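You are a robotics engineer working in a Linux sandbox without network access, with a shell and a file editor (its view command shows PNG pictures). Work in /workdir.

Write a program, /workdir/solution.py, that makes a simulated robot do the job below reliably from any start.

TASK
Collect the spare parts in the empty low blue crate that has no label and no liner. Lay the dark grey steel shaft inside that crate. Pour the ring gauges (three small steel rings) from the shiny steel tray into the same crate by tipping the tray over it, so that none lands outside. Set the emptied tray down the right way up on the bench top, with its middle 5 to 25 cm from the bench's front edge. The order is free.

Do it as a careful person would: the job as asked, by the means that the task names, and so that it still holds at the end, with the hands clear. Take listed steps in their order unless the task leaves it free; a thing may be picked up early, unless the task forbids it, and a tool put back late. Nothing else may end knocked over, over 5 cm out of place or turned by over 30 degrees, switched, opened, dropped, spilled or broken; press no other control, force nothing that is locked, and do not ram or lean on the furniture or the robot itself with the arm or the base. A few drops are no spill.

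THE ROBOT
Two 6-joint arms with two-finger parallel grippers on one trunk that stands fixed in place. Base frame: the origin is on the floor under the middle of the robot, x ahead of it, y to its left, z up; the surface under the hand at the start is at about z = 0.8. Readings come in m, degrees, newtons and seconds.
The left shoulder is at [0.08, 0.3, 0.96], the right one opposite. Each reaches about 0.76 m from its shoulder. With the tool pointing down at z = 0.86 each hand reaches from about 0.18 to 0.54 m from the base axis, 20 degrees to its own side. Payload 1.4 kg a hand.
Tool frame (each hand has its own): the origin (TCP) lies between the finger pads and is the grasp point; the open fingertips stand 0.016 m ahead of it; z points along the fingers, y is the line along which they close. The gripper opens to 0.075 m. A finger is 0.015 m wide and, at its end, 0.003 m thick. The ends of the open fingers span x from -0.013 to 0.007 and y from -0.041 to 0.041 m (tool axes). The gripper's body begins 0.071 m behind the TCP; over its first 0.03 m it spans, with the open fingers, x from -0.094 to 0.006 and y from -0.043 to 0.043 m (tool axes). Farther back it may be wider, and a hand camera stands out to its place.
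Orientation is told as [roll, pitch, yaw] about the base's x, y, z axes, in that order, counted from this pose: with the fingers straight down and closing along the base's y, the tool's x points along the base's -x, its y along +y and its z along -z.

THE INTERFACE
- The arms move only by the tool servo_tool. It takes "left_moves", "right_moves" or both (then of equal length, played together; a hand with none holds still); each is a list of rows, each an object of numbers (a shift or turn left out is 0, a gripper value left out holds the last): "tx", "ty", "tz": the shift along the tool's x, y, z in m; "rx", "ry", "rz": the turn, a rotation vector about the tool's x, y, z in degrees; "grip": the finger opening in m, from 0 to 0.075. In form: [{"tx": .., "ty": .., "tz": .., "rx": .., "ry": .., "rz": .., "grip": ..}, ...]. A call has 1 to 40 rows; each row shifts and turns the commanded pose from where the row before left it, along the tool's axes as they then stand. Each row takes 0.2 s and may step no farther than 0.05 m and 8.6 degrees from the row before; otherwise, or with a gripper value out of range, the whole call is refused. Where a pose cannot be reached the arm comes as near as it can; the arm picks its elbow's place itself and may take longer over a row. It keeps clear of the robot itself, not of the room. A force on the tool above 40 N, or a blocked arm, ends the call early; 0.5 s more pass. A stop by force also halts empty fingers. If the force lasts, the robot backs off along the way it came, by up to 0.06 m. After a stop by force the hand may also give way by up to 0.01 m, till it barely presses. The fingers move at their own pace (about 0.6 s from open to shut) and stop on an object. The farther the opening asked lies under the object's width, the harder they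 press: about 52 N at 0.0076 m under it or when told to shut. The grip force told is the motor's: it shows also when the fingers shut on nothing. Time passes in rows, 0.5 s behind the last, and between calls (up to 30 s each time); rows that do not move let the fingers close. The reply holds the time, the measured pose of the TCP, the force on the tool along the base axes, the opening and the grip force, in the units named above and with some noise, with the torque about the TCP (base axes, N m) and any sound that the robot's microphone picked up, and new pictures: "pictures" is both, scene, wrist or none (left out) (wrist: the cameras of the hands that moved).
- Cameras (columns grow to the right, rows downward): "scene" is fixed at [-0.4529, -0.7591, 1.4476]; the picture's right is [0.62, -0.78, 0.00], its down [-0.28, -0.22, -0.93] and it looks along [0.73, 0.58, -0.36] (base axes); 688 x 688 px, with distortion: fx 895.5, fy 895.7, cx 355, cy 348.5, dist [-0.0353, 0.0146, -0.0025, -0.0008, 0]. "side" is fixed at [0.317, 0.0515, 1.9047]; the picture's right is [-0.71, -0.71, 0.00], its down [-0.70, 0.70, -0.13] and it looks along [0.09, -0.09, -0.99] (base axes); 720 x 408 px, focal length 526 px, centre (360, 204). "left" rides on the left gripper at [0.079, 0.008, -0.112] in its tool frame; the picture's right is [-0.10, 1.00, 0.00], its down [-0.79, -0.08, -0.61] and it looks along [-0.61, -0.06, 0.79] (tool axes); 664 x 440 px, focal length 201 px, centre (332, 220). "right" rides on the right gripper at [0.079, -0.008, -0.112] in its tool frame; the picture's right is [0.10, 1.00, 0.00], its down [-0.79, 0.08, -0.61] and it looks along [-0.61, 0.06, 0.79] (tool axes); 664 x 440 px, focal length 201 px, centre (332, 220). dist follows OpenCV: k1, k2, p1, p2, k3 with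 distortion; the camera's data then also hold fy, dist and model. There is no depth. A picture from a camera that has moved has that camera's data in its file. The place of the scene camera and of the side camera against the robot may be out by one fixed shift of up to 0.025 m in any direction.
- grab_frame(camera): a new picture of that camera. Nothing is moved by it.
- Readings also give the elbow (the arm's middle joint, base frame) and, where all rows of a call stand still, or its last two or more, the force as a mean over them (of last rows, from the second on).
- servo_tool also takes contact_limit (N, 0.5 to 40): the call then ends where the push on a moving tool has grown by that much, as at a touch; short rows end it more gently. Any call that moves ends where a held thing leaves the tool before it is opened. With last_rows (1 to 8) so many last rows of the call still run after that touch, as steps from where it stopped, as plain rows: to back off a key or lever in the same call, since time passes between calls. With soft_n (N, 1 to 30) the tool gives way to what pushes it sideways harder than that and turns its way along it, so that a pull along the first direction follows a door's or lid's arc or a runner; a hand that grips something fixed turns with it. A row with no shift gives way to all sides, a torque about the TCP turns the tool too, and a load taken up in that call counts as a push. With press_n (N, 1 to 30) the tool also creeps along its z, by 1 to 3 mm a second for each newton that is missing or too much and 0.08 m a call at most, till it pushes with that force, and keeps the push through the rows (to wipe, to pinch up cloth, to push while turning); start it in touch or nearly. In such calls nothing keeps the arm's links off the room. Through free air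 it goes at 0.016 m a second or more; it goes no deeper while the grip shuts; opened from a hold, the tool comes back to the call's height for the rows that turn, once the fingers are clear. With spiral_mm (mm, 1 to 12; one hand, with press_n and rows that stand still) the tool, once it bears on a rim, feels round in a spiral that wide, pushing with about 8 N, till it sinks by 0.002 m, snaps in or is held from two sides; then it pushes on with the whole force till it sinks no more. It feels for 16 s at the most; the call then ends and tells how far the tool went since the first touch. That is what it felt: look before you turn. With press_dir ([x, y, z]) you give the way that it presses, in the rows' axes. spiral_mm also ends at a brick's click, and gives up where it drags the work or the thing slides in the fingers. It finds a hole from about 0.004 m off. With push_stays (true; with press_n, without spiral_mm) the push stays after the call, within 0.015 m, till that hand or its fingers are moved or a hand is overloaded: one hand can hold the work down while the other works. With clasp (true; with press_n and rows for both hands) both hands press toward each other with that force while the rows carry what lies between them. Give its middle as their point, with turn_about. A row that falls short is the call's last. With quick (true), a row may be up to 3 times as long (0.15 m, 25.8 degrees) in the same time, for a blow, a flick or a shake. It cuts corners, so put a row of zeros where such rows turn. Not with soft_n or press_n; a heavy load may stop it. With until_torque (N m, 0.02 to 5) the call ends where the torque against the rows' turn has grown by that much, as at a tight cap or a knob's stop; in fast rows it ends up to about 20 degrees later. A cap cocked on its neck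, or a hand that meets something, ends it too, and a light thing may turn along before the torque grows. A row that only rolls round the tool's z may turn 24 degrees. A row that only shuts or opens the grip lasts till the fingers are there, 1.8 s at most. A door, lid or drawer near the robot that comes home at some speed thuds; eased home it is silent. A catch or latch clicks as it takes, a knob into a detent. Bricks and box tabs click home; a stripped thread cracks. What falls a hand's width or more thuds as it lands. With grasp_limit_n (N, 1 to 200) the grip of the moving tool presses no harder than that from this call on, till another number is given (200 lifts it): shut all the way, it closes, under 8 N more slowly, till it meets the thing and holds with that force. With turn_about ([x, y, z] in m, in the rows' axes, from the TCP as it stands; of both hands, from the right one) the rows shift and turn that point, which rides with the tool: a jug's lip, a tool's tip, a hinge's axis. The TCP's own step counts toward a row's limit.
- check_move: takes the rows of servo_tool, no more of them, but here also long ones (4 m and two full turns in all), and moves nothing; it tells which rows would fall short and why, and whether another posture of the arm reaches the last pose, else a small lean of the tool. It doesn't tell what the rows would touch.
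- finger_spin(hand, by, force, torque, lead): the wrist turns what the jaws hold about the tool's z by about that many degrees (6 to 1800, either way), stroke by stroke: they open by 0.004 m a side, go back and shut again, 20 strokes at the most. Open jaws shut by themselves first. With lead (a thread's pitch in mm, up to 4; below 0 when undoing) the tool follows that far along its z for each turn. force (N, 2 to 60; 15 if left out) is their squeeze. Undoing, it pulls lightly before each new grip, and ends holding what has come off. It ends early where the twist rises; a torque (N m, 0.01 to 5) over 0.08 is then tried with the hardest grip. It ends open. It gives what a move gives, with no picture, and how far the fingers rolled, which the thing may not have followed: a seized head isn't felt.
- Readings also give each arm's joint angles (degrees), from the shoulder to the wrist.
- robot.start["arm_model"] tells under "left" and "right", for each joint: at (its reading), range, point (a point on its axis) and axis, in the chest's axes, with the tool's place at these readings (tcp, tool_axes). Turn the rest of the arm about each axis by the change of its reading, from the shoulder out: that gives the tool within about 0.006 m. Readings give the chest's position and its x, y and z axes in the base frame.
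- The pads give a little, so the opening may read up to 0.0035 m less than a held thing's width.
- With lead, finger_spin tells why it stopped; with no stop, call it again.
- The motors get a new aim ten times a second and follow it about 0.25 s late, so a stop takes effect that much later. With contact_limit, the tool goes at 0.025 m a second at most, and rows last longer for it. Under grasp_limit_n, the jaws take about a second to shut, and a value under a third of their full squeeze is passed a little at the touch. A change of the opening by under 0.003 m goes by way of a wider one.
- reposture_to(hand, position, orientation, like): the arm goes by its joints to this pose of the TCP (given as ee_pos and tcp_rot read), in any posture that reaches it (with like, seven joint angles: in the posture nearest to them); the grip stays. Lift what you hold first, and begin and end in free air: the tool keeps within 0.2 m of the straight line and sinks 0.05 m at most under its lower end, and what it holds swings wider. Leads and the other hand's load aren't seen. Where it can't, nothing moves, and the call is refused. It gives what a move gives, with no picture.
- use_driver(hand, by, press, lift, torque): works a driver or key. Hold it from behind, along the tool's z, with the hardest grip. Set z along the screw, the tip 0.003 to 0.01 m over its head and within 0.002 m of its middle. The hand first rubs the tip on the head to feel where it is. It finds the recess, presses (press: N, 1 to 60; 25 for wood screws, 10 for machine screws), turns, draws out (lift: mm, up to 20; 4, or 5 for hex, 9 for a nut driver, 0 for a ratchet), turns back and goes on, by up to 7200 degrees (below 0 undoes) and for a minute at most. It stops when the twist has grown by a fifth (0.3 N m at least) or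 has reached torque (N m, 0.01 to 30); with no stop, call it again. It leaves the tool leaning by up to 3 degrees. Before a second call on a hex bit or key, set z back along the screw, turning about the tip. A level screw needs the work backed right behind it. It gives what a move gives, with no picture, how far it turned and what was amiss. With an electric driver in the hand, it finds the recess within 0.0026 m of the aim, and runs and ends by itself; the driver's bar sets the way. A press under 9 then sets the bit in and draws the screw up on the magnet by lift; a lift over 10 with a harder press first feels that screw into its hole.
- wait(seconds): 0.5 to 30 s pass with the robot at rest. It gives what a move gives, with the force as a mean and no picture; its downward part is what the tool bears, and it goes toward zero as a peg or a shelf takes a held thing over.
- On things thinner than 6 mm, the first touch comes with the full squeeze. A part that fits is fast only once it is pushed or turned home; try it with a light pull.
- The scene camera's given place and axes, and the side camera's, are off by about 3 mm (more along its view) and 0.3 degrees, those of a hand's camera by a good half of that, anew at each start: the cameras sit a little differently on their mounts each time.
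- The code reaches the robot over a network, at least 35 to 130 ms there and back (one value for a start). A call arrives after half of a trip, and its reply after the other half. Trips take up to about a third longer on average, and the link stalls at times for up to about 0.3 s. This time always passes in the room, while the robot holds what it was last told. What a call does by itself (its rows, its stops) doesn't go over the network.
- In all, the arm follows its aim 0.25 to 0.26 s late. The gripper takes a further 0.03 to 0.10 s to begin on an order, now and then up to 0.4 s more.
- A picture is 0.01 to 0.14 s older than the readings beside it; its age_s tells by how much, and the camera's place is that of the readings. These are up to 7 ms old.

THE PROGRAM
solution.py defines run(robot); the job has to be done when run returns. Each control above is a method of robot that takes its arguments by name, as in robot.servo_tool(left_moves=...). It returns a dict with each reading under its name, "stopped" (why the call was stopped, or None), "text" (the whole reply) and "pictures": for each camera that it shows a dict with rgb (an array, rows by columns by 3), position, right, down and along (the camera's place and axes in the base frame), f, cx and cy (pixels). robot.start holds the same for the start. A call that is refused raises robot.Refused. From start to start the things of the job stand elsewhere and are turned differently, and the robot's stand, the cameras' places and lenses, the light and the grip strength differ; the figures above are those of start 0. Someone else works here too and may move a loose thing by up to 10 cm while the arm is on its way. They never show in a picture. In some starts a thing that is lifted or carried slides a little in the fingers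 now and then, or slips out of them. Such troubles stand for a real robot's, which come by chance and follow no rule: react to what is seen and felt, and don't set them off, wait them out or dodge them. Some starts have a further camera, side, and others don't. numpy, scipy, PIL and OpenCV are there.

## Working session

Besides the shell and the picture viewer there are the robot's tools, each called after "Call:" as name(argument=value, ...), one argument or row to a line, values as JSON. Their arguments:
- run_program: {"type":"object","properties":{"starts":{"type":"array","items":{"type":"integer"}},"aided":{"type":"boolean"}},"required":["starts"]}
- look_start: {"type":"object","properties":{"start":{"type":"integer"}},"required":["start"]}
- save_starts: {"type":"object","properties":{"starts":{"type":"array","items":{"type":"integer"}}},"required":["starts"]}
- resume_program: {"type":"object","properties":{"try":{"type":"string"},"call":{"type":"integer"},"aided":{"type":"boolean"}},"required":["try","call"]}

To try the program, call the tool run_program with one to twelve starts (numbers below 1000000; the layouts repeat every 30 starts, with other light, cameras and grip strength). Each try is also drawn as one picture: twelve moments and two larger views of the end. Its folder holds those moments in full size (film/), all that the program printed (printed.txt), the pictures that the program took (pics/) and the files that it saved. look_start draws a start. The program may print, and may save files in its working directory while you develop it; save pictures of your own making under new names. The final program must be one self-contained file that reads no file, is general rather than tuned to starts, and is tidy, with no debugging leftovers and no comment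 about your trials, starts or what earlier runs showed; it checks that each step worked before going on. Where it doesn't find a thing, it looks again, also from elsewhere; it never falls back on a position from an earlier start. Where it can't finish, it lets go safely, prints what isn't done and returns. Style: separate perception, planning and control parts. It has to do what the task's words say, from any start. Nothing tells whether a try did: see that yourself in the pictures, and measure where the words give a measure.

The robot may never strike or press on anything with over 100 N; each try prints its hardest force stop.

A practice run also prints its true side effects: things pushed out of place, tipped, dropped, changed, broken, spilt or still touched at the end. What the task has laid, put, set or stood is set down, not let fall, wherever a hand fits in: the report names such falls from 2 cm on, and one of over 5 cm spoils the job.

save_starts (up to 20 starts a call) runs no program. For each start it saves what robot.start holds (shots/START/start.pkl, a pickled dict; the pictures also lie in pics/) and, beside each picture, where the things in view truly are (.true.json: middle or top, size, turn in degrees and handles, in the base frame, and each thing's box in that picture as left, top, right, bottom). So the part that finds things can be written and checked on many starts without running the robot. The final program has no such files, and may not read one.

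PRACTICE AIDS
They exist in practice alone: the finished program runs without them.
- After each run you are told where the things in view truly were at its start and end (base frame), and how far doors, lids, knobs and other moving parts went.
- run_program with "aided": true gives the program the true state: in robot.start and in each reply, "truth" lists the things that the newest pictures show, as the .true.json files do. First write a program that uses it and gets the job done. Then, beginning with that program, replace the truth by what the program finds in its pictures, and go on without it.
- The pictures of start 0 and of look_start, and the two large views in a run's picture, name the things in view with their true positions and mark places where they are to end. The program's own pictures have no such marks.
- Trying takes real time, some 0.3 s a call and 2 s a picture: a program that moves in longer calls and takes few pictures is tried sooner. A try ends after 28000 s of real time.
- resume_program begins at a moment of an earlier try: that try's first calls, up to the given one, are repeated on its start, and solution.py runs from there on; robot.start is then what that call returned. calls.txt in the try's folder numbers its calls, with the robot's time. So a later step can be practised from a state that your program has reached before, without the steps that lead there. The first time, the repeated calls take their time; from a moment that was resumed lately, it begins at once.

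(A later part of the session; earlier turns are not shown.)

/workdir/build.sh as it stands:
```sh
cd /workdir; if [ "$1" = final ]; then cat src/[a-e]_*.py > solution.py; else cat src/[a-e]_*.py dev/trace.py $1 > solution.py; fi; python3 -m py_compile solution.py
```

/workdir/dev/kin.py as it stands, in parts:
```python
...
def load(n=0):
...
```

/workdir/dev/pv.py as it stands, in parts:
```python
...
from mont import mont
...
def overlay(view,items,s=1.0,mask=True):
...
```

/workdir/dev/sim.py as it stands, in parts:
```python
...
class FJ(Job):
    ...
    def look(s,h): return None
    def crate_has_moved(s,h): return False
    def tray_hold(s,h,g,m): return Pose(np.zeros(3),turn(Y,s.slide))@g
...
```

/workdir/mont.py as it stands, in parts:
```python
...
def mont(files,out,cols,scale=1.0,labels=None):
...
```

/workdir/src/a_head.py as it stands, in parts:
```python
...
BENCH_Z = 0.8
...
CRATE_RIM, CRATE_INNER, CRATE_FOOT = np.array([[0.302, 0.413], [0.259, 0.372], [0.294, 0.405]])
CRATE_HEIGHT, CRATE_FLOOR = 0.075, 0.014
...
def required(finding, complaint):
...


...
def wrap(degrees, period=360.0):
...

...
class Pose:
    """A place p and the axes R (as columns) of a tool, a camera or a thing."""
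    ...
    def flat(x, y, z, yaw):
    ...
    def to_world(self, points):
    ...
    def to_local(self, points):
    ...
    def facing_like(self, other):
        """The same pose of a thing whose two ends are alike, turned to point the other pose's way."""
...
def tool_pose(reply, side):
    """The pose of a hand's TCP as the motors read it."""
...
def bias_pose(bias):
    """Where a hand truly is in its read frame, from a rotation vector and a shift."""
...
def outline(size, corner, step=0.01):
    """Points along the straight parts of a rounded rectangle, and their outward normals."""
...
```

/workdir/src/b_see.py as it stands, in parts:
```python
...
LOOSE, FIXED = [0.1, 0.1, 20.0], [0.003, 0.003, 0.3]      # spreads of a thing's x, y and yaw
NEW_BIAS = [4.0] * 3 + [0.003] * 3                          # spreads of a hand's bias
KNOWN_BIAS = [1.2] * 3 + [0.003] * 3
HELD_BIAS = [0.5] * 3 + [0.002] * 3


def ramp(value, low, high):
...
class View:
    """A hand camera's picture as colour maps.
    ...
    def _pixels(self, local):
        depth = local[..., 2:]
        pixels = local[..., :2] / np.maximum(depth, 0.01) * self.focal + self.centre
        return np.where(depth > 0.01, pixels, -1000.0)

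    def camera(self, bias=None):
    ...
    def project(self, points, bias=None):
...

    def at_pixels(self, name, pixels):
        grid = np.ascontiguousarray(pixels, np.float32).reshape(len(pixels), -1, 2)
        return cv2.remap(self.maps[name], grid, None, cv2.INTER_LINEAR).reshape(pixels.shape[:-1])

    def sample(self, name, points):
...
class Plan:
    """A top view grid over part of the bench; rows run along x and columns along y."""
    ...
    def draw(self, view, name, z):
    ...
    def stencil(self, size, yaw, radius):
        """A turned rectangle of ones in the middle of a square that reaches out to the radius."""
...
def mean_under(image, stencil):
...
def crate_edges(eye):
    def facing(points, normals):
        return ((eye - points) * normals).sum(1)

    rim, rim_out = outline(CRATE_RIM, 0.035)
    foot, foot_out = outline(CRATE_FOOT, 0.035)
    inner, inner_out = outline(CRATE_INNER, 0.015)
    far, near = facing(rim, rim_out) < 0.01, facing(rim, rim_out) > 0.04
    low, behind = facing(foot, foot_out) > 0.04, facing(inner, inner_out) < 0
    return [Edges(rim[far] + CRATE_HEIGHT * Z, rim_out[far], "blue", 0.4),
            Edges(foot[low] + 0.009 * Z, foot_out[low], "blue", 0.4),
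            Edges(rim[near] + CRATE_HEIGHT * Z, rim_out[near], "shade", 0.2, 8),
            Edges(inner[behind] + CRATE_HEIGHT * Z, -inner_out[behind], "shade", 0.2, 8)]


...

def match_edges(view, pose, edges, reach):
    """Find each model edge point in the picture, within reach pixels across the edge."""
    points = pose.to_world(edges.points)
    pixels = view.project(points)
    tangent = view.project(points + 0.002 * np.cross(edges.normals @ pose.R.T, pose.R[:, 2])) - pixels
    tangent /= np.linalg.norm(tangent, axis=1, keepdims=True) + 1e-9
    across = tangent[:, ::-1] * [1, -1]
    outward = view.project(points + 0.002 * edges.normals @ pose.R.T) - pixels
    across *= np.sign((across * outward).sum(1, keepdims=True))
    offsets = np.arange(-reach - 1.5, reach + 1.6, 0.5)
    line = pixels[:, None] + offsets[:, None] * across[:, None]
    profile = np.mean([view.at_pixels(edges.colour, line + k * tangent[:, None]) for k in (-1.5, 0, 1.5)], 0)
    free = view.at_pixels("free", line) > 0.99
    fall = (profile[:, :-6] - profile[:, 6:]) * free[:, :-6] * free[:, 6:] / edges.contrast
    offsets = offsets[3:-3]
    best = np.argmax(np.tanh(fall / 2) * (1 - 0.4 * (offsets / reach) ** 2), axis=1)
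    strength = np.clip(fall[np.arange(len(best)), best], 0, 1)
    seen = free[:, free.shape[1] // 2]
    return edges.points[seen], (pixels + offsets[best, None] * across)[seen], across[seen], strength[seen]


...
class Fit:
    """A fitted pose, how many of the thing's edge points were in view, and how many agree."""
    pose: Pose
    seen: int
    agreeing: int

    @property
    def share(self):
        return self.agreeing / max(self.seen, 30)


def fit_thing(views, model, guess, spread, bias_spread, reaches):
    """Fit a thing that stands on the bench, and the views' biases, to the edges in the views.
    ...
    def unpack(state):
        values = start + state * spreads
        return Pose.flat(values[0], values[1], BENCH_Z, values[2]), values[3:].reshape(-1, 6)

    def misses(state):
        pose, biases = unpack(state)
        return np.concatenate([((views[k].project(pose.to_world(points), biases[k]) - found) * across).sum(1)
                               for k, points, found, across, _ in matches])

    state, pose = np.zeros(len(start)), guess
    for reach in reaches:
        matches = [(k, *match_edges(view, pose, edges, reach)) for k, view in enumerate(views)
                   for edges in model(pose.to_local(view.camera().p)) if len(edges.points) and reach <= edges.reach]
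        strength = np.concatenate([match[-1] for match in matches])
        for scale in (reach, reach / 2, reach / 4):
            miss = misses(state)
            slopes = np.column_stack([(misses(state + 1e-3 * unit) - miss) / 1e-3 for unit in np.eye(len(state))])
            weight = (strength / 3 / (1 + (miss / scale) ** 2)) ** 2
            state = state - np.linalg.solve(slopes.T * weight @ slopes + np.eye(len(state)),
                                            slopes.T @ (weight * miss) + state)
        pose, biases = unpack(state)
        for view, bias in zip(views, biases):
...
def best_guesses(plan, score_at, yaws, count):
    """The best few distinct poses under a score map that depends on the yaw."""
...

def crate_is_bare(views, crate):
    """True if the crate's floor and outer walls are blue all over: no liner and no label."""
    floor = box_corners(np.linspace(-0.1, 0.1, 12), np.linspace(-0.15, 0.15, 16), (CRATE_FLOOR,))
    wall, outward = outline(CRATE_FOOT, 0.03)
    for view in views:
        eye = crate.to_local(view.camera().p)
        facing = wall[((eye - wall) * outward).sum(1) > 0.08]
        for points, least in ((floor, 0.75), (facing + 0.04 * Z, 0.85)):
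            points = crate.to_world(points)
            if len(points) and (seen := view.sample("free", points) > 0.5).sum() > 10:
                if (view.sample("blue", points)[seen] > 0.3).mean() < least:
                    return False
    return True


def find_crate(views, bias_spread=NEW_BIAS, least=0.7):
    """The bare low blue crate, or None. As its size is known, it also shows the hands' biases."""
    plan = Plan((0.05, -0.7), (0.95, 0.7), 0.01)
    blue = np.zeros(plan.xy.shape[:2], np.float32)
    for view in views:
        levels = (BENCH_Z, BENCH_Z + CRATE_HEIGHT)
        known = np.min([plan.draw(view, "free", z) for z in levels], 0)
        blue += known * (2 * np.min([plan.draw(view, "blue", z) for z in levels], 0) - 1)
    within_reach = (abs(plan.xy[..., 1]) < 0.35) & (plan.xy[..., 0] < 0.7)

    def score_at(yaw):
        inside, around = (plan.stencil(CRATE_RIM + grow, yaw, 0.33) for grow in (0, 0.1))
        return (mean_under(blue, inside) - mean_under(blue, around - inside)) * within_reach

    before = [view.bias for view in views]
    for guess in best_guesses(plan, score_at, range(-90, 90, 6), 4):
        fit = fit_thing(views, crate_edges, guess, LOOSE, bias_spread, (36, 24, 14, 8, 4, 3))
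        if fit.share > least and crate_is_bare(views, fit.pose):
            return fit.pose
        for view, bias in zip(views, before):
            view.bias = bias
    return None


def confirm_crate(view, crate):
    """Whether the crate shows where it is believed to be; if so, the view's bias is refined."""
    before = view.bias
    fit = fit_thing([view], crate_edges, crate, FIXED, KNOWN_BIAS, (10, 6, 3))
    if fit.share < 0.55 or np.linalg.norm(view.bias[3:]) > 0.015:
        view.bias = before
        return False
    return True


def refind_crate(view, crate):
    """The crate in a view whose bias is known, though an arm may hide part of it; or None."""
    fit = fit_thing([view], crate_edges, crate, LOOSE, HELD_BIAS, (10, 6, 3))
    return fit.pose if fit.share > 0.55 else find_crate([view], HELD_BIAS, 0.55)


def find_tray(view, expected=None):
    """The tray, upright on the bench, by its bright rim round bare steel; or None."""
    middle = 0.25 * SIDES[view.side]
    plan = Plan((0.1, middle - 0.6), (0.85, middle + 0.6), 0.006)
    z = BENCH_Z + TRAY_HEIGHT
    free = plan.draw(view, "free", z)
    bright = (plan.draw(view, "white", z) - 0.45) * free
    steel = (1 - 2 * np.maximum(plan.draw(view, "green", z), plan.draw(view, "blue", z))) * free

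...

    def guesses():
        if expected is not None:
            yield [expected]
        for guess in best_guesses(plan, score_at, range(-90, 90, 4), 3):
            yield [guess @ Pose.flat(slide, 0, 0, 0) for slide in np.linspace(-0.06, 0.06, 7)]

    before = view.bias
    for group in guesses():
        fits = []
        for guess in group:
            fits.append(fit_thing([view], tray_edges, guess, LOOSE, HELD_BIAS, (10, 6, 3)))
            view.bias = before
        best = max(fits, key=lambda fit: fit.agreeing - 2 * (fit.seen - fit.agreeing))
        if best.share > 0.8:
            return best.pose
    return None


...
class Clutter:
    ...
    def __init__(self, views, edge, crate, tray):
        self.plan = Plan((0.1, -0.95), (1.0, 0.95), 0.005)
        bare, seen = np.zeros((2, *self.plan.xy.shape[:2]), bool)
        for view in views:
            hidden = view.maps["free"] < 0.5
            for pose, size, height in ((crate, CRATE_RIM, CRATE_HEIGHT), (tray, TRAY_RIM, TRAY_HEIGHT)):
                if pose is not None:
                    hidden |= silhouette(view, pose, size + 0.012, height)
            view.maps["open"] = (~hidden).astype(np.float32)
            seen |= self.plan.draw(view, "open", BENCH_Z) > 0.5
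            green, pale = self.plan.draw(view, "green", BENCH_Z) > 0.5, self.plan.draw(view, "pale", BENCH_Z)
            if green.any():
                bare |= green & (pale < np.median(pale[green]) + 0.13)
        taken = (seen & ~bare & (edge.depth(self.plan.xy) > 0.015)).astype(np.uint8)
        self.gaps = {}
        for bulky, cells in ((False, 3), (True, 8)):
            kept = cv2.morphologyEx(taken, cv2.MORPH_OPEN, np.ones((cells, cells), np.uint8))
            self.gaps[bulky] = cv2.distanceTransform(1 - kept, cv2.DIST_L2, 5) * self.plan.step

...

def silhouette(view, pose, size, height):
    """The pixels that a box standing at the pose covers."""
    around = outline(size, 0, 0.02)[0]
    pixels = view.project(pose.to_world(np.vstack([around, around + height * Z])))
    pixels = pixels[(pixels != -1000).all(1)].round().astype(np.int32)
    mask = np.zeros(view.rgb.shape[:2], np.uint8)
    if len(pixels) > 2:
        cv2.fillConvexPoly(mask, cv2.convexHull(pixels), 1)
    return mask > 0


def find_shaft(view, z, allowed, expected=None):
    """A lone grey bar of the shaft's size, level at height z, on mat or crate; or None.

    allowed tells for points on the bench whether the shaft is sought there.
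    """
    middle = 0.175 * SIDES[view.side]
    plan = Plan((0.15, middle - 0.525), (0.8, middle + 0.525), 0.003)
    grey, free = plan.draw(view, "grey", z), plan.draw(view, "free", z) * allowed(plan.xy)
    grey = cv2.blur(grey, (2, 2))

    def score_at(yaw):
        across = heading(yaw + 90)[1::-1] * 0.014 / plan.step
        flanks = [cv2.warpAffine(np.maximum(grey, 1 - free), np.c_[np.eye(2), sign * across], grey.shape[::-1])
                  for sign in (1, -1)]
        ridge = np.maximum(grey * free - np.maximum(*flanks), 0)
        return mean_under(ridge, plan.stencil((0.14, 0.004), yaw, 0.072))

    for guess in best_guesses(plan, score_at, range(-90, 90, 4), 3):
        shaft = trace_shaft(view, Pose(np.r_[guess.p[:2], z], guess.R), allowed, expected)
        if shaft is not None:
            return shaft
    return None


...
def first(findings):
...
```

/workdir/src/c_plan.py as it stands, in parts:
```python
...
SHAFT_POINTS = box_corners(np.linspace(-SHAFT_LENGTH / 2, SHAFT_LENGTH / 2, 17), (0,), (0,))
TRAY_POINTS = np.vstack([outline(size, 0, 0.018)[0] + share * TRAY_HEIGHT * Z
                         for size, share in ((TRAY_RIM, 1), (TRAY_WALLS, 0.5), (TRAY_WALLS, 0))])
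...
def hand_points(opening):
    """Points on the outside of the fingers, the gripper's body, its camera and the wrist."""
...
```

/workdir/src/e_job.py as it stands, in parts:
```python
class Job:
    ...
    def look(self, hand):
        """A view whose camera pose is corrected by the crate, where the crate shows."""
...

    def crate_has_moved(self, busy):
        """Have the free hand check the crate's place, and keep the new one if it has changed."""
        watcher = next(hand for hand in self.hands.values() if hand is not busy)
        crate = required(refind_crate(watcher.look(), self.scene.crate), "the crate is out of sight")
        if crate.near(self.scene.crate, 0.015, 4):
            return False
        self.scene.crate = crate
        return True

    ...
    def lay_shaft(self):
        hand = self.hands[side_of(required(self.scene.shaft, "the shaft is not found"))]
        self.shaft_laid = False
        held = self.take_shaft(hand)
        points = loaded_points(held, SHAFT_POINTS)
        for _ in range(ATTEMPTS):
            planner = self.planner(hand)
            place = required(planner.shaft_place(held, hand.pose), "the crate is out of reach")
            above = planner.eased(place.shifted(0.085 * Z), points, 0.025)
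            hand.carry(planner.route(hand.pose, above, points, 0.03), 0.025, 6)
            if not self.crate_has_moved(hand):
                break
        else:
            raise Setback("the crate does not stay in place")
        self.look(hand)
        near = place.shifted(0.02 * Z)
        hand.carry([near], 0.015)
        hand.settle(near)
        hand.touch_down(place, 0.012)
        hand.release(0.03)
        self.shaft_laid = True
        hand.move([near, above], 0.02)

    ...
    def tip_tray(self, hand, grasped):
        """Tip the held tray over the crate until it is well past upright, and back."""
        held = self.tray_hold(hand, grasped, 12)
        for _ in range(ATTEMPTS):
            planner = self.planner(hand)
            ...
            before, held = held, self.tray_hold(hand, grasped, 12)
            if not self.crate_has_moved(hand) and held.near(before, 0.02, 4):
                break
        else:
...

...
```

View /workdir/v/a.png

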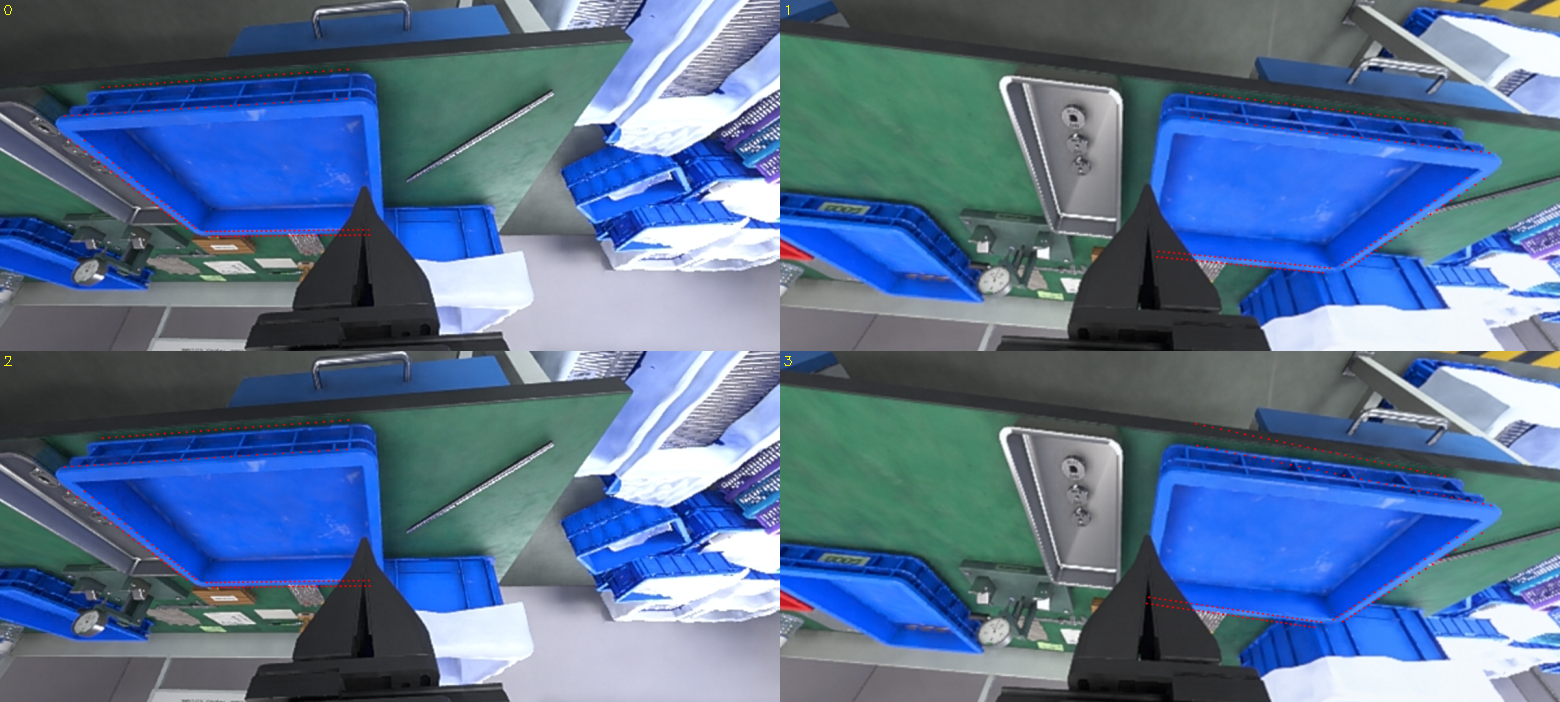

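```bash
cd /workdir && cp -r src /tmp/src_012 && python3 - <<'E'
import re
f='src/b_see.py'; s=open(f).read()
def rep(a,b):
    global s
    assert s.count(a)==1,(s.count(a),a); s=s.replace(a,b)
rep('''def match_edges(view, pose, edges, reach):
    """Find each model edge point in the picture, within reach pixels across the edge."""
    points = pose.to_world(edges.points)
    pixels = view.project(points)
    tangent = view.project(points + 0.002 * np.cross(edges.normals @ pose.R.T, pose.R[:, 2])) - pixels
    tangent /= np.linalg.norm(tangent, axis=1, keepdims=True) + 1e-9
    across = tangent[:, ::-1] * [1, -1]
    outward = view.project(points + 0.002 * edges.normals @ pose.R.T) - pixels
''','''def match_edges(view, bias, pose, edges, reach):
    """Find each model edge point in the picture, within reach pixels across the edge."""
    points, normals = pose.to_world(edges.points), edges.normals @ pose.R.T
    pixels = view.project(points, bias)
    tangent = view.project(points + 0.002 * np.cross(normals, pose.R[:, 2]), bias) - pixels
    tangent /= np.linalg.norm(tangent, axis=1, keepdims=True) + 1e-9
    across = tangent[:, ::-1] * [1, -1]
    outward = view.project(points + 0.002 * normals, bias) - pixels
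''')
rep('''    """A fitted pose, how many of the thing's edge points were in view, and how many agree."""
    pose: Pose
    seen: int
    agreeing: int

    @property
    def share(self):
        return self.agreeing / max(self.seen, 30)
''','''    """A fitted pose with the views' biases, how many edge points were in view, and how many agree."""
    pose: Pose
    biases: np.ndarray
    seen: int
    agreeing: int

    @property
    def share(self):
        return self.agreeing / max(self.seen, 30)

    @property
    def merit(self):
        return self.agreeing - 2 * (self.seen - self.agreeing)
''')
rep('''    state, pose = np.zeros(len(start)), guess
    for reach in reaches:
        matches = [(k, *match_edges(view, pose, edges, reach)) for k, view in enumerate(views)
                   for edges in model(pose.to_local(view.camera().p)) if len(edges.points) and reach <= edges.reach]
''','''    state = np.zeros(len(start))
    for reach in reaches:
        pose, biases = unpack(state)
        matches = [(k, *match_edges(view, biases[k], pose, edges, reach)) for k, view in enumerate(views)
                   for edges in model(pose.to_local(view.camera(biases[k]).p))
                   if len(edges.points) and reach <= edges.reach]
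''')
rep('''        pose, biases = unpack(state)
        for view, bias in zip(views, biases):
            view.bias = bias
    return Fit(pose, len(strength),''','''    return Fit(*unpack(state), len(strength),''')
rep('''def crate_is_bare(views, crate):
    """True if the crate's floor and outer walls are blue all over: no liner and no label."""
''','''def crate_is_bare(views, fit):
    """True if the fitted crate's floor and outer walls are blue all over: no liner and no label."""
''')
rep('''    for view in views:
        eye = crate.to_local(view.camera().p)
        facing = wall[((eye - wall) * outward).sum(1) > 0.08]
        for points, least in ((floor, 0.75), (facing + 0.04 * Z, 0.85)):
            points = crate.to_world(points)
            if len(points) and (seen := view.sample("free", points) > 0.5).sum() > 10:
                if (view.sample("blue", points)[seen] > 0.3).mean() < least:
                    return False
''','''    for view, bias in zip(views, fit.biases):
        eye = fit.pose.to_local(view.camera(bias).p)
        facing = wall[((eye - wall) * outward).sum(1) > 0.08]
        for points, least in ((floor, 0.75), (facing + 0.04 * Z, 0.85)):
            pixels = view.project(fit.pose.to_world(points), bias)
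            if len(points) and (seen := view.at_pixels("free", pixels) > 0.5).sum() > 10:
                if (view.at_pixels("blue", pixels)[seen] > 0.3).mean() < least:
                    return False
''')
rep('''    """The bare low blue crate, or None. As its size is known, it also shows the hands' biases."""''',
    '''    """The bare low blue crate, or None. As its size is known, it also corrects the views' biases."""''')
rep('''    before = [view.bias for view in views]
    for guess in best_guesses(plan, score_at, range(-90, 90, 6), 4):
        fit = fit_thing(views, crate_edges, guess, LOOSE, bias_spread, (36, 24, 14, 8, 4, 3))
        if fit.share > least and crate_is_bare(views, fit.pose):
            return fit.pose
        for view, bias in zip(views, before):
            view.bias = bias
    return None
''','''    nudges = [Pose.flat(x, y, 0, 0) for x, y in ((0, 0), (0.03, 0), (-0.03, 0), (0, 0.03), (0, -0.03))]
    for guess in best_guesses(plan, score_at, range(-90, 90, 6), 4):
        fits = [fit_thing(views, crate_edges, guess @ nudge, LOOSE, bias_spread, (36, 24, 14, 8, 4, 3))
                for nudge in nudges]
        best = max(fits, key=lambda fit: fit.merit)
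        if best.share > least and crate_is_bare(views, best):
            for view, bias in zip(views, best.biases):
                view.bias = bias
            return best.pose
    return None
''')
rep('''    before = view.bias
    fit = fit_thing([view], crate_edges, crate, FIXED, KNOWN_BIAS, (10, 6, 3))
    if fit.share < 0.55 or np.linalg.norm(view.bias[3:]) > 0.015:
        view.bias = before
        return False
    return True
''','''    fit = fit_thing([view], crate_edges, crate, FIXED, KNOWN_BIAS, (10, 6, 3))
    if fit.share < 0.55 or np.linalg.norm(fit.biases[0, 3:]) > 0.015:
        return False
    view.bias = fit.biases[0]
    return True
''')
rep('''    before = view.bias
    for group in guesses():
        fits = []
        for guess in group:
            fits.append(fit_thing([view], tray_edges, guess, LOOSE, HELD_BIAS, (10, 6, 3)))
            view.bias = before
        best = max(fits, key=lambda fit: fit.agreeing - 2 * (fit.seen - fit.agreeing))
''','''    for group in guesses():
        fits = [fit_thing([view], tray_edges, guess, LOOSE, HELD_BIAS, (10, 6, 3)) for guess in group]
        best = max(fits, key=lambda fit: fit.merit)
''')
open(f,'w').write(s)
E
cd dev && cat > s18.py <<'E'
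from pv import *
import pv
from multiprocessing import Pool
f0=fit_thing
def one(f):
    log=pickle.load(open(f,'rb')); out=[]
    S=[e for e in log if e[3]=='survey']
    for k in range(0,len(S)-1,2):
        V=[View(r,n,np.zeros(6) if k==0 else b) for n,b,r,*_ in S[k:k+2]]
        rec=[]
        def ft(*a):
            r=f0(*a); rec.append(round(r.share,2)); return r
        pv.fit_thing=ft
        c=find_crate(V)
        if c is None: out.append(f'NONE{rec}'); continue
        e=c.p[:2]-np.round((c.p[:2]-[.025,0])/.05)*.05-[.025,0]
        out.append(f"{(e*1e3).round().astype(int)}/{wrap(c.yaw,180):.1f} {min(rec)}-{max(rec)}{'*'*(len(rec)>5)}")
    return f.split('/')[-2]+' '+' | '.join(out)
for l in Pool(2).imap(one,sorted(glob.glob('/workdir/runs/00[89]*/log.pkl'))): print(l)
E
time python3 s18.py
```

```text
multiprocessing.pool.RemoteTraceback: 
"""
Traceback (most recent call last):
  File "/workdir/dev/s18.py", line 7, in one
    S=[e for e in log if e[3]=='survey']
                         ~^^^
IndexError: tuple index out of range
"""

The above exception was the direct cause of the following exception:

Traceback (most recent call last):
  File "/workdir/dev/s18.py", line 19, in <module>
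    for l in Pool(2).imap(one,sorted(glob.glob('/workdir/runs/00[89]*/log.pkl'))): print(l)
             ~~~~~~~~~~~~^^^^^^^^^^^^^^^^^^^^^^^^^^^^^^^^^^^^^^^^^^^^^^^^^^^^^^^^
IndexError: tuple index out of range

real	0m1.453s
user	0m1.282s
sys	0m0.337s
```

```bash
cd /workdir/dev && sed -i "s/00\[89\]\*/009*/" s18.py && time python3 s18.py
```

```text
009_start100 [-2  0]/-0.5 0.88-0.88 | [-2 -2]/-0.4 0.77-0.88 | [-2 -1]/-0.4 0.55-0.86
009_start101 [-5  3]/-0.4 0.68-0.94 | [3 1]/-1.4 0.92-0.93 | [-5 -1]/0.1 0.7-0.94 | [-5  5]/-0.7 0.93-0.94 | [-6  3]/-0.8 0.73-0.93 | [5 1]/-2.0 0.36-0.88 | [-5  0]/-0.0 0.78-0.93 | [-6  6]/-1.2 0.77-0.93 | [-5  1]/0.7 0.86-0.87
009_start90 [0 1]/-0.4 0.94-0.95 | [-1  3]/-0.1 0.94-0.94 | [-1  3]/-0.3 0.76-0.94
009_start91 [2 2]/0.1 0.8-0.96 | [2 3]/0.1 0.95-0.96 | [2 3]/0.1 0.95-0.95 | [3 2]/0.0 0.95-0.95 | [2 2]/-0.3 0.8-0.95
009_start92 [-1  2]/-0.6 0.72-0.95 | [-1  2]/-0.5 0.94-0.94 | [-1  3]/-0.7 0.93-0.93 | [-2  1]/0.3 0.9-0.91 | [-3  2]/-0.0 0.64-0.94
009_start93 [-3  2]/0.9 0.79-0.94 | [-5  2]/0.9 0.78-0.93 | [-5  2]/0.9 0.93-0.93
009_start94 [0 0]/-0.5 0.76-0.95 | [0 3]/-0.6 0.54-0.95 | [-1  3]/-0.9 0.81-0.93
009_start95 [-2  4]/0.7 0.8-0.96 | [-4  4]/0.7 0.78-0.96 | [-4  4]/0.5 0.94-0.94 | [-1  2]/0.6 0.94-0.95 | [-3  1]/0.1 0.95-0.95
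009_start96 [-4 -1]/0.4 0.55-0.91 | [-3  0]/0.0 0.78-0.92 | [-3  0]/0.1 0.58-0.9
009_start97 [-1  1]/-0.1 0.8-0.96 | [-1  1]/-0.0 0.59-0.95 | [-1  2]/-0.1 0.93-0.93
009_start98 [-4  0]/0.2 0.95-0.95 | [-5 -1]/0.3 0.95-0.95 | [-3  3]/0.1 0.84-0.88 | [-3 -4]/0.4 0.93-0.94
009_start99 [1 2]/0.2 0.97-0.97 | [1 2]/0.2 0.96-0.97 | [0 1]/0.2 0.96-0.96
real	0m35.865s
user	1m7.127s
sys	0m1.135s
```

```bash
cd /workdir/dev && cat > s19.py <<'E'
from pv import *
from multiprocessing import Pool
def one(f):
    log=pickle.load(open(f,'rb')); out=[]; rng=np.random.default_rng(1)
    for n,b,r,step,st in log:
        if (n,step) in (('right','lay_shaft'),('left','tip_tray')):
            v=View(r,n,b); c=Pose(*st['crate'])
            for d in ((0,0,0),(0,.04,0),(0,-.09,0),(.03,0,0),(-.06,.05,12)):
                g=refind_crate(v,c@Pose.flat(d[0],d[1],0,d[2]))
                out.append('NONE' if g is None else f"{np.linalg.norm(g.p-c.p)*1e3:.0f}/{abs(wrap(g.yaw-c.yaw,180)):.0f}")
            out.append('|')
    return f.split('/')[-2]+' '+' '.join(out)
for l in Pool(2).imap(one,sorted(glob.glob('/workdir/runs/009*/log.pkl'))): print(l)
E
time python3 s19.py
```

```text
009_start100 3/0 4/0 3/0 6/0 8/0 | 1/0 1/0 1/0 1/0 1/0 |
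009_start101 1/0 1/0 79/0 1/0 1/0 | 5/0 1/0 NONE 5/0 NONE | 1/0 0/0 78/90 0/0 78/90 |
009_start90 0/0 0/0 85/0 3/1 0/0 | 1/0 1/0 1/0 1/0 1/0 |
009_start91 1/0 1/0 1/0 4/2 1/0 | 1/0 68/0 69/0 1/0 69/0 |
009_start92 1/0 1/0 1/0 1/0 1/0 | 1/0 1/0 NONE NONE NONE |
009_start93 1/0 0/0 84/0 1/0 1/0 | 1/0 NONE NONE 0/0 NONE |
009_start94 1/0 2/0 1/0 1/0 1/0 | 0/0 25/0 0/0 0/0 0/0 |
009_start95 0/0 0/0 0/0 3/0 0/0 | 1/0 75/0 1/0 1/0 1/0 |
009_start96 0/0 0/0 86/0 0/0 0/0 | 0/0 NONE NONE NONE NONE |
009_start97 1/0 1/0 0/0 2/1 0/0 | 1/0 2/0 2/0 1/0 2/0 |
009_start98 1/0 1/0 1/0 1/0 1/0 | 1/0 1/0 1/0 2/0 2/0 |
009_start99 0/0 0/0 0/0 0/0 0/0 | 0/0 36/0 0/0 0/0 0/0 |
real	0m35.014s
user	1m7.159s
sys	0m0.339s
```

```bash
cd /workdir/dev && cat > s20.py <<'E'
from pv import *
ims=[]
for n0 in (91,96,101):
    log=pickle.load(open(f'/workdir/runs/009_start{n0}/log.pkl','rb'))
    k=0
    for n,b,r,step,st in log:
        if (n,step) in (('right','lay_shaft'),('left','tip_tray')) and k<2:
            v=View(r,n,b); c=Pose(*st['crate']); k+=1
            f=fit_thing([v], crate_edges, c, LOOSE, HELD_BIAS, (10, 6, 3)); print(n0,n,f.seen,f.agreeing,f.share)
            ims.append(overlay(v,[(crate_edges,c)],1.3,False)[:420])
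mont(ims,'/workdir/v/a.png',2,.9)
E
python3 s20.py
```

```text
91 right 171 132 0.7719298245614035
91 left 179 121 0.6759776536312849
96 right 211 174 0.8246445497630331
96 left 204 114 0.5588235294117647
101 right 195 160 0.8205128205128205
101 left 174 143 0.8218390804597702
```

View /workdir/v/a.png

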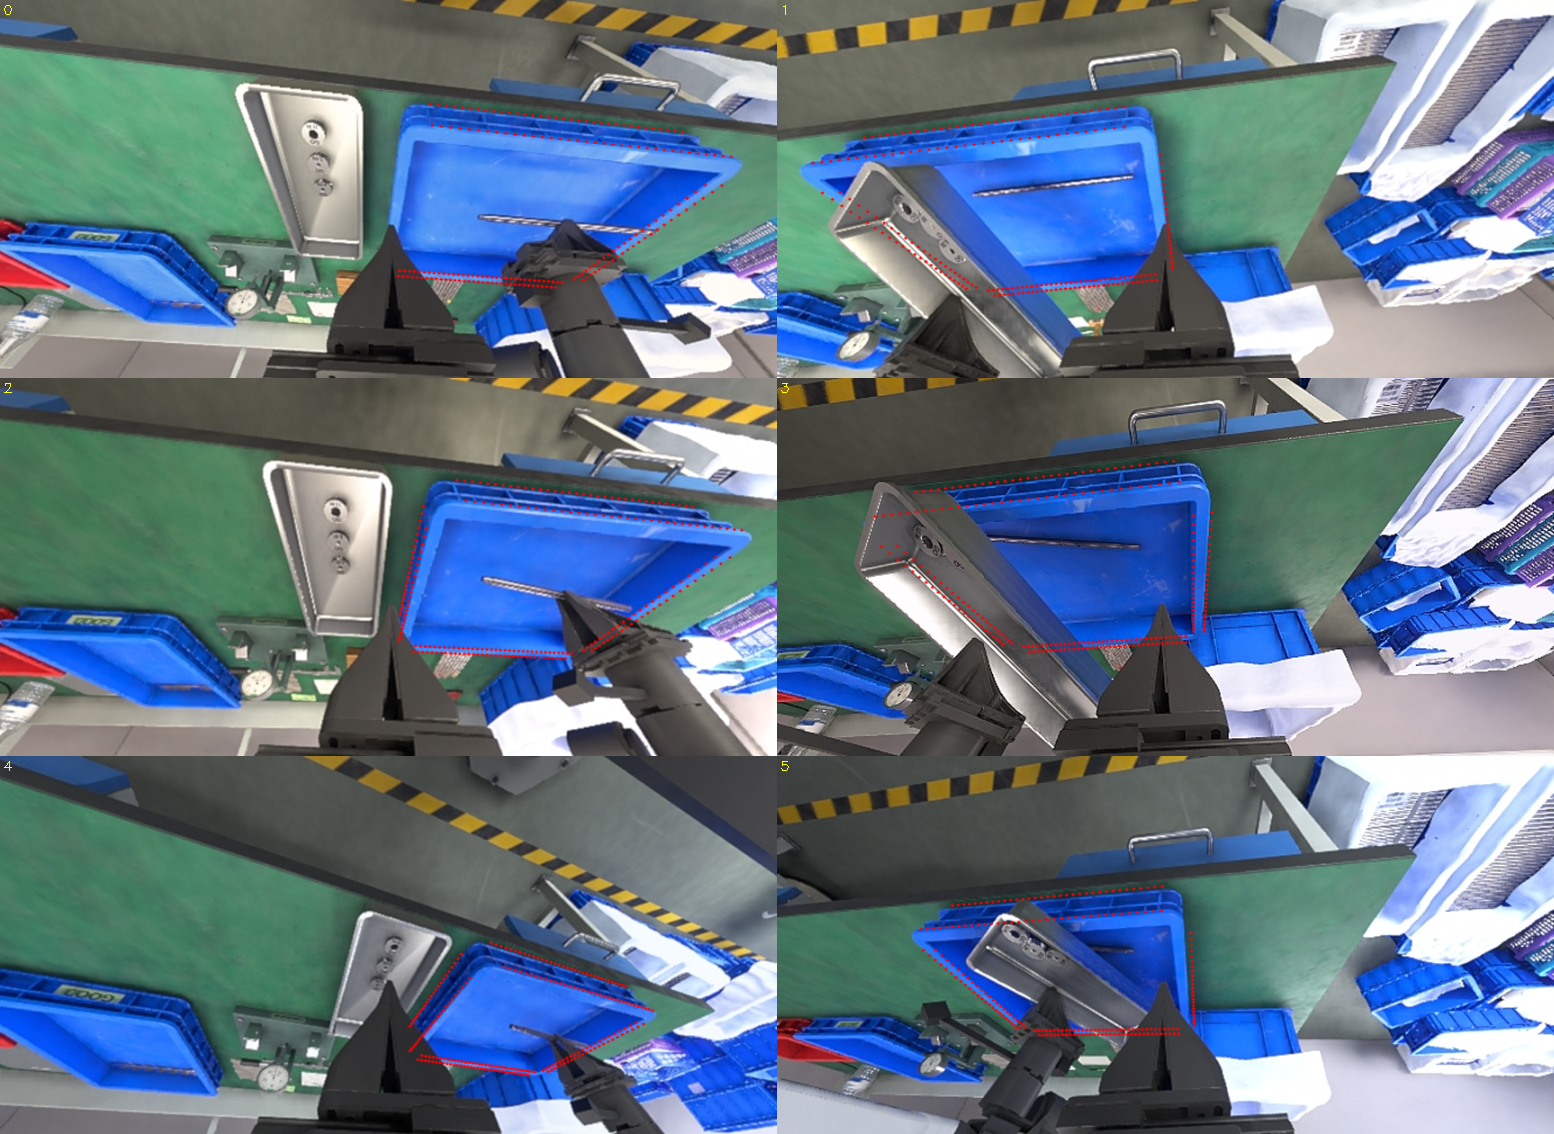

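```bash
cd /workdir && python3 - <<'E'
def edit(f,pairs):
    s=open(f).read()
    for a,b in pairs:
        assert s.count(a)==1,(s.count(a),a); s=s.replace(a,b)
    open(f,'w').write(s)
s=open('src/b_see.py').read()
old_find=s[s.index('def find_crate('):s.index('def confirm_crate(')]
old_refind=s[s.index('def refind_crate('):s.index('def find_tray(')]
old_sil=s[s.index('def silhouette('):s.index('def find_shaft(')]
edit('src/b_see.py',[
('''    far, near = facing(rim, rim_out) < 0.01, facing(rim, rim_out) > 0.04
    low, behind = facing(foot, foot_out) > 0.04,''','''    far, near = facing(rim, rim_out) < 0.018, facing(rim, rim_out) > 0.04
    low, behind = facing(foot, foot_out) > 0.022,'''),
(old_find,'''def crate_fits(views, bias_spread):
    """Fits of the crate to the large blue patches within reach, the likeliest patch first."""
    plan = Plan((0.05, -0.7), (0.95, 0.7), 0.01)
    blue = np.zeros(plan.xy.shape[:2], np.float32)
    for view in views:
        levels = (BENCH_Z, BENCH_Z + CRATE_HEIGHT)
        known = np.min([plan.draw(view, "free", z) for z in levels], 0)
        blue += known * (2 * np.min([plan.draw(view, "blue", z) for z in levels], 0) - 1)
    within_reach = (abs(plan.xy[..., 1]) < 0.35) & (plan.xy[..., 0] < 0.7)

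    def score_at(yaw):
        inside, around = (plan.stencil(CRATE_RIM + grow, yaw, 0.33) for grow in (0, 0.1))
        return (mean_under(blue, inside) - mean_under(blue, around - inside)) * within_reach

    nudges = [Pose.flat(x, y, 0, 0) for x, y in ((0, 0), (0.03, 0), (-0.03, 0), (0, 0.03), (0, -0.03))]
    for guess in best_guesses(plan, score_at, range(-90, 90, 6), 4):
        yield best_fit(fit_thing(views, crate_edges, guess @ nudge, LOOSE, bias_spread, (36, 24, 14, 8, 4, 3))
                       for nudge in nudges)


def find_crate(views):
    """The bare low blue crate, or None. As its size is known, it also corrects the views' biases."""
    for fit in crate_fits(views, NEW_BIAS):
        if fit.share > 0.7 and crate_is_bare(views, fit):
            for view, bias in zip(views, fit.biases):
                view.bias = bias
            return fit.pose
    return None


'''),
(old_refind,'''def refind_crate(view, crate):
    """The crate, where it was or elsewhere, in a view whose bias is known; or None."""
    fit = best_fit([fit_thing([view], crate_edges, crate, LOOSE, HELD_BIAS, (10, 6, 3)),
                    next(crate_fits([view], HELD_BIAS))])
    return fit.pose.facing_like(crate) if fit.share > 0.6 else None


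'''),
(old_sil,''),
('''        fits = [fit_thing([view], tray_edges, guess, LOOSE, HELD_BIAS, (10, 6, 3)) for guess in group]
        best = max(fits, key=lambda fit: fit.merit)
''','''        best = best_fit(fit_thing([view], tray_edges, guess, LOOSE, HELD_BIAS, (10, 6, 3)) for guess in group)
'''),
('''
    @property
    def merit(self):
        return self.agreeing - 2 * (self.seen - self.agreeing)
''','''

def best_fit(fits):
    return max(fits, key=lambda fit: fit.agreeing - 2 * (fit.seen - fit.agreeing))
'''),
('''                    hidden |= silhouette(view, pose, size + 0.012, height)
''','''                    around = outline(size + 0.012, 0, 0.02)[0]
                    hidden |= view.covered_by(pose.to_world(np.vstack([around, around + height * Z])))
'''),
('''    def at_pixels(self, name, pixels):''','''    def covered_by(self, points):
        """The pixels that the convex body round the points covers."""
        pixels = self.project(points)
        pixels = pixels[(pixels != UNSEEN).all(1)].round().astype(np.int32)
        mask = np.zeros(self.rgb.shape[:2], np.uint8)
        if len(pixels) > 2:
            cv2.fillConvexPoly(mask, cv2.convexHull(pixels), 1)
        return mask > 0

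    def ignore(self, points):
        """Leave out what a body in the foreground hides."""
        self.maps["free"] *= 1 - cv2.dilate(self.covered_by(points).astype(np.uint8), np.ones((9, 9), np.uint8))

    def at_pixels(self, name, pixels):'''),
('pixels, -1000.0)','pixels, UNSEEN)'),
('''HELD_BIAS = [0.5] * 3 + [0.002] * 3
''','''HELD_BIAS = [0.5] * 3 + [0.002] * 3
UNSEEN = -1000.0                                            # the pixel place of a point behind the camera
'''),
])
edit('src/e_job.py',[
('''    def crate_has_moved(self, busy):
        """Have the free hand check the crate's place, and keep the new one if it has changed."""
        watcher = next(hand for hand in self.hands.values() if hand is not busy)
        crate = required(refind_crate(watcher.look(), self.scene.crate), "the crate is out of sight")
''','''    def crate_has_moved(self, busy, load):
        """Have the free hand check the crate's place, and keep the new one if it has changed.

        load holds points, in the tool's frame, on what the busy hand carries.
        """
        view = next(hand for hand in self.hands.values() if hand is not busy).look()
        for points in (hand_points(busy.opening), load):
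            view.ignore(busy.pose.to_world(points))
        crate = required(refind_crate(view, self.scene.crate), "the crate is out of sight")
'''),
('if not self.crate_has_moved(hand):','if not self.crate_has_moved(hand, held.to_world(SHAFT_POINTS)):'),
('if not self.crate_has_moved(hand) and','if not self.crate_has_moved(hand, held.to_world(TRAY_POINTS)) and'),
])
E
cd dev; sed -i 's/def crate_has_moved(s,h)/def crate_has_moved(s,h,l)/' sim.py
cat > s19.py <<'E'
from pv import *
import pv
from multiprocessing import Pool
def one(f):
    log=pickle.load(open(f,'rb')); out=[]; B={}
    for n,b,r,step,st in log:
        B[n]=b
        if (n,step) in (('right','lay_shaft'),('left','tip_tray')):
            v=View(r,n,b); c=Pose(*st['crate']); o='left' if n=='right' else 'right'; T=tool_pose(r,o)@bias_pose(B[o])
            v.ignore(T.to_world(hand_points(.005)))
            if step=='tip_tray': v.ignore((T@Pose(*st['held'])).to_world(TRAY_POINTS))
            f0=fit_thing([v], crate_edges, c, LOOSE, HELD_BIAS, (10, 6, 3)); out.append(f'[{f0.seen} {f0.share:.2f}]')
            for d in ((0,0,0),(0,.04,0),(0,-.09,0),(.03,0,0),(-.06,.05,12)):
                g=refind_crate(v,c@Pose.flat(d[0],d[1],0,d[2]))
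                out.append('NONE' if g is None else f"{np.linalg.norm(g.p-c.p)*1e3:.0f}/{abs(wrap(g.yaw-c.yaw,180)):.0f}")
            out.append('|')
    return f.split('/')[-2]+' '+' '.join(out)
for l in Pool(2).imap(one,sorted(glob.glob('/workdir/runs/009*/log.pkl'))): print(l)
E
time python3 s19.py; python3 s18.py
```

```text
009_start100 [128 0.99] 4/0 4/0 4/0 4/0 4/0 | [109 0.95] 1/0 1/0 1/0 1/0 1/0 |
009_start101 [166 0.90] 1/0 1/0 1/0 1/0 1/0 | [72 1.00] 6/0 6/0 6/0 6/0 6/0 | [128 0.97] 1/0 1/0 1/0 1/0 1/0 |
009_start90 [170 0.99] 0/0 0/0 0/0 0/0 0/0 | [110 0.95] 1/0 0/0 0/0 0/0 0/0 |
009_start91 [128 0.99] 1/0 1/0 1/0 1/0 1/0 | [101 0.98] 0/0 0/0 0/0 0/0 0/0 |
009_start92 [125 0.99] 4/0 4/0 4/0 4/0 4/0 | [58 1.00] 1/0 1/0 1/0 1/0 1/0 |
009_start93 [168 0.98] 1/0 1/0 1/0 1/0 1/0 | [119 0.89] 0/0 0/0 0/0 0/0 0/0 |
009_start94 [136 0.99] 1/0 1/0 1/0 1/1 1/0 | [113 0.99] 0/0 0/0 0/0 0/0 0/0 |
009_start95 [141 0.99] 0/0 0/0 0/0 0/0 0/0 | [160 0.93] 1/0 1/0 1/0 1/0 1/0 |
009_start96 [162 0.99] 0/0 0/0 0/0 0/0 0/0 | [117 0.92] 0/0 0/0 0/0 0/0 0/0 |
009_start97 [129 0.98] 0/0 0/0 0/0 0/0 0/0 | [110 0.96] 1/0 1/0 1/0 1/0 1/0 |
009_start98 [126 0.99] 1/0 1/0 1/0 1/0 1/0 | [112 0.96] 1/0 1/0 1/0 1/0 1/0 |
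009_start99 [149 0.97] 0/0 0/0 0/0 0/0 0/0 | [153 0.95] 0/0 0/0 0/0 0/0 0/0 |
009_start100 [-2 -2]/-0.5 0.87-0.87 | [-2 -2]/-0.4 0.88-0.88 | [-2 -2]/-0.5 0.71-0.85
009_start101 [-6  2]/-0.3 0.75-0.94 | [3 1]/-1.4 0.92-0.92 | [-5 -1]/0.1 0.74-0.94 | [-6  2]/-0.4 0.94-0.94 | [-6  2]/-0.8 0.78-0.95 | [6 1]/-2.0 0.4-0.88 | [-5  0]/-0.0 0.78-0.93 | [-7  2]/-1.1 0.93-0.93 | [-5  1]/0.7 0.4-0.87
009_start90 [0 1]/-0.4 0.94-0.95 | [-1  3]/-0.1 0.94-0.94 | [-1  3]/-0.3 0.76-0.94
009_start91 [2 3]/0.1 0.96-0.96 | [2 3]/0.1 0.96-0.96 | [2 3]/0.1 0.96-0.96 | [2 2]/0.0 0.95-0.96 | [2 2]/-0.2 0.95-0.95
009_start92 [-1  0]/-0.5 0.7-0.95 | [-1  0]/-0.4 0.95-0.95 | [-2  1]/-0.6 0.93-0.93 | [-2  1]/0.3 0.5-0.91 | [-3  2]/0.0 0.69-0.94
009_start93 [-3  2]/0.9 0.79-0.94 | [-5  2]/0.9 0.78-0.93 | [-5  2]/0.9 0.93-0.93
009_start94 [0 2]/-0.5 0.77-0.96 | [0 1]/-0.5 0.61-0.95 | [-1  2]/-0.8 0.81-0.93
009_start95 [-2  4]/0.7 0.8-0.96 | [-4  4]/0.7 0.78-0.96 | [-4  4]/0.5 0.94-0.94 | [-1  2]/0.6 0.94-0.95 | [-3  1]/0.1 0.95-0.95
009_start96 [-4 -1]/0.4 0.55-0.91 | [-3  0]/0.0 0.78-0.92 | [-3  0]/0.1 0.58-0.9
009_start97 [-1  1]/-0.1 0.89-0.96 | [-1  0]/0.0 0.77-0.95 | [-1  0]/-0.0 0.93-0.93
009_start98 [-4  0]/0.2 0.95-0.95 | [-5 -1]/0.3 0.95-0.95 | [-4 -1]/0.4 0.92-0.92 | [-3 -1]/0.3 0.94-0.94
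009_start99 [1 2]/0.2 0.97-0.97 | [1 2]/0.2 0.96-0.97 | [0 1]/0.2 0.96-0.96
real	1m9.867s
user	2m9.443s
sys	0m0.509s
```

```bash
cd /workdir/dev && rm -f scenes.pkl && time timeout 570 python3 sim.py 0 again
```

```text
74/0 s[0.43 0.19] t[ 0.47 -0.37] lean15 lean12 lip[0.05 0.1  0.12]..0.22 depth0.14/-75 lean16 lip[0.05 0.   0.12]..0.20 depth0.14/-75 rows-33 crate7 clutter25 miss-0 bench45
77/0 s[0.41 0.31] t[ 0.47 -0.37] lean0 lean12 lip[0.05 0.1  0.12]..0.24 depth0.14/-75 lean16 lip[0.05 0.05 0.12]..0.22 depth0.14/-75 rows-33 crate27 clutter25 miss-0 bench45
78/0 s[0.43 0.39] t[ 0.42 -0.27] lean5 lean8 lip[0.05 0.1  0.12]..0.28 depth0.14/-75 lean16 lip[0.05 0.05 0.12]..0.23 depth0.14/-75 rows-33 crate30 clutter21 miss-0 bench45
100/0 s[0.49 0.38] t[ 0.47 -0.32] lean10 lean6 lip[0.05 0.1  0.12]..0.23 depth0.14/-75 lean16 lip[0.05 0.   0.12]..0.17 depth0.14/-75 rows-33 crate24 clutter30 miss-0 bench45
101/0 s[0.51 0.34] t[ 0.51 -0.32] lean0 lean8 lip[0.05 0.1  0.12]..0.23 depth0.14/-75 lean16 lip[0.05 0.   0.12]..0.20 depth0.14/-75 rows-33 crate29 clutter32 miss-0 bench45
90/0 s[0.41 0.33] t[ 0.47 -0.27] leannan lean8 lip[0.05 0.05 0.12]..0.24 depth0.14/-75 lean16 lip[0.05 0.   0.12]..0.19 depth0.14/-75 rows-33 crate21 clutter27 miss-0 bench45
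91/0 s[0.49 0.4 ] t[ 0.47 -0.31] lean10 lean10 lip[0.05 0.05 0.12]..0.23 depth0.14/-75 lean16 lip[0.05 0.   0.12]..0.19 depth0.14/-75 rows-33 crate25 clutter28 miss-0 bench45
92/0 s[0.47 0.39] t[ 0.52 -0.32] lean10 lean6 lip[0.05 0.05 0.12]..0.24 depth0.14/-75 lean16 lip[0.05 0.   0.12]..0.18 depth0.14/-75 rows-33 crate24 clutter0 miss-0 bench45
93/0 s[0.42 0.4 ] t[ 0.47 -0.27] leannan lean12 lip[0.05 0.   0.12]..0.22 depth0.14/-75 lean16 lip[0.05 0.   0.12]..0.19 depth0.14/-75 rows-33 crate24 clutter35 miss-0 bench45
94/0 s[0.47 0.29] t[ 0.47 -0.32] lean0 lean10 lip[0.05 0.1  0.12]..0.23 depth0.14/-75 lean16 lip[0.05 0.   0.12]..0.20 depth0.14/-75 rows-33 crate24 clutter30 miss-0 bench45
95/0 s[0.43 0.27] t[ 0.47 -0.36] lean0 lean12 lip[0.05 0.   0.12]..0.24 depth0.14/-75 lean16 lip[0.05 0.   0.12]..0.21 depth0.14/-75 rows-33 crate29 clutter27 miss-0 bench45
96/0 s[0.53 0.41] t[ 0.47 -0.27] lean14 lean10 lip[0.05 0.   0.12]..0.24 depth0.14/-75 lean16 lip[0.05 0.   0.12]..0.19 depth0.14/-75 rows-33 crate20 clutter11 miss-0 bench45
97/0 s[0.48 0.36] t[ 0.47 -0.32] lean10 lean12 lip[0.05 0.   0.12]..0.22 depth0.14/-75 lean16 lip[0.05 0.   0.12]..0.19 depth0.14/-75 rows-33 crate24 clutter27 miss-0 bench45
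98/0 s[0.47 0.3 ] t[ 0.47 -0.32] lean10 lean10 lip[0.05 0.05 0.12]..0.23 depth0.14/-75 lean16 lip[0.05 0.   0.12]..0.19 depth0.14/-75 rows-33 crate25 clutter27 miss-0 bench45
99/0 s[0.37 0.24] t[ 0.43 -0.37] leannan lean8 lip[0.05 0.05 0.12]..0.24 depth0.14/-75 lean16 lip[0.05 0.   0.12]..0.18 depth0.14/-75 rows-32 crate25 clutter30 miss-0 bench45/workdir/dev/sim.py:30: RuntimeWarning: invalid value encountered in arccos
  s.job.info.append(f"lean{np.degrees(np.arccos(-s.pose.R[2,2])):.0f}")
/workdir/dev/sim.py:30: RuntimeWarning: invalid value encountered in arccos
  s.job.info.append(f"lean{np.degrees(np.arccos(-s.pose.R[2,2])):.0f}")

real	4m11.828s
user	5m16.220s
sys	0m11.268s
```

```bash
cd /workdir && sh build.sh
```

```text
(no output)
```

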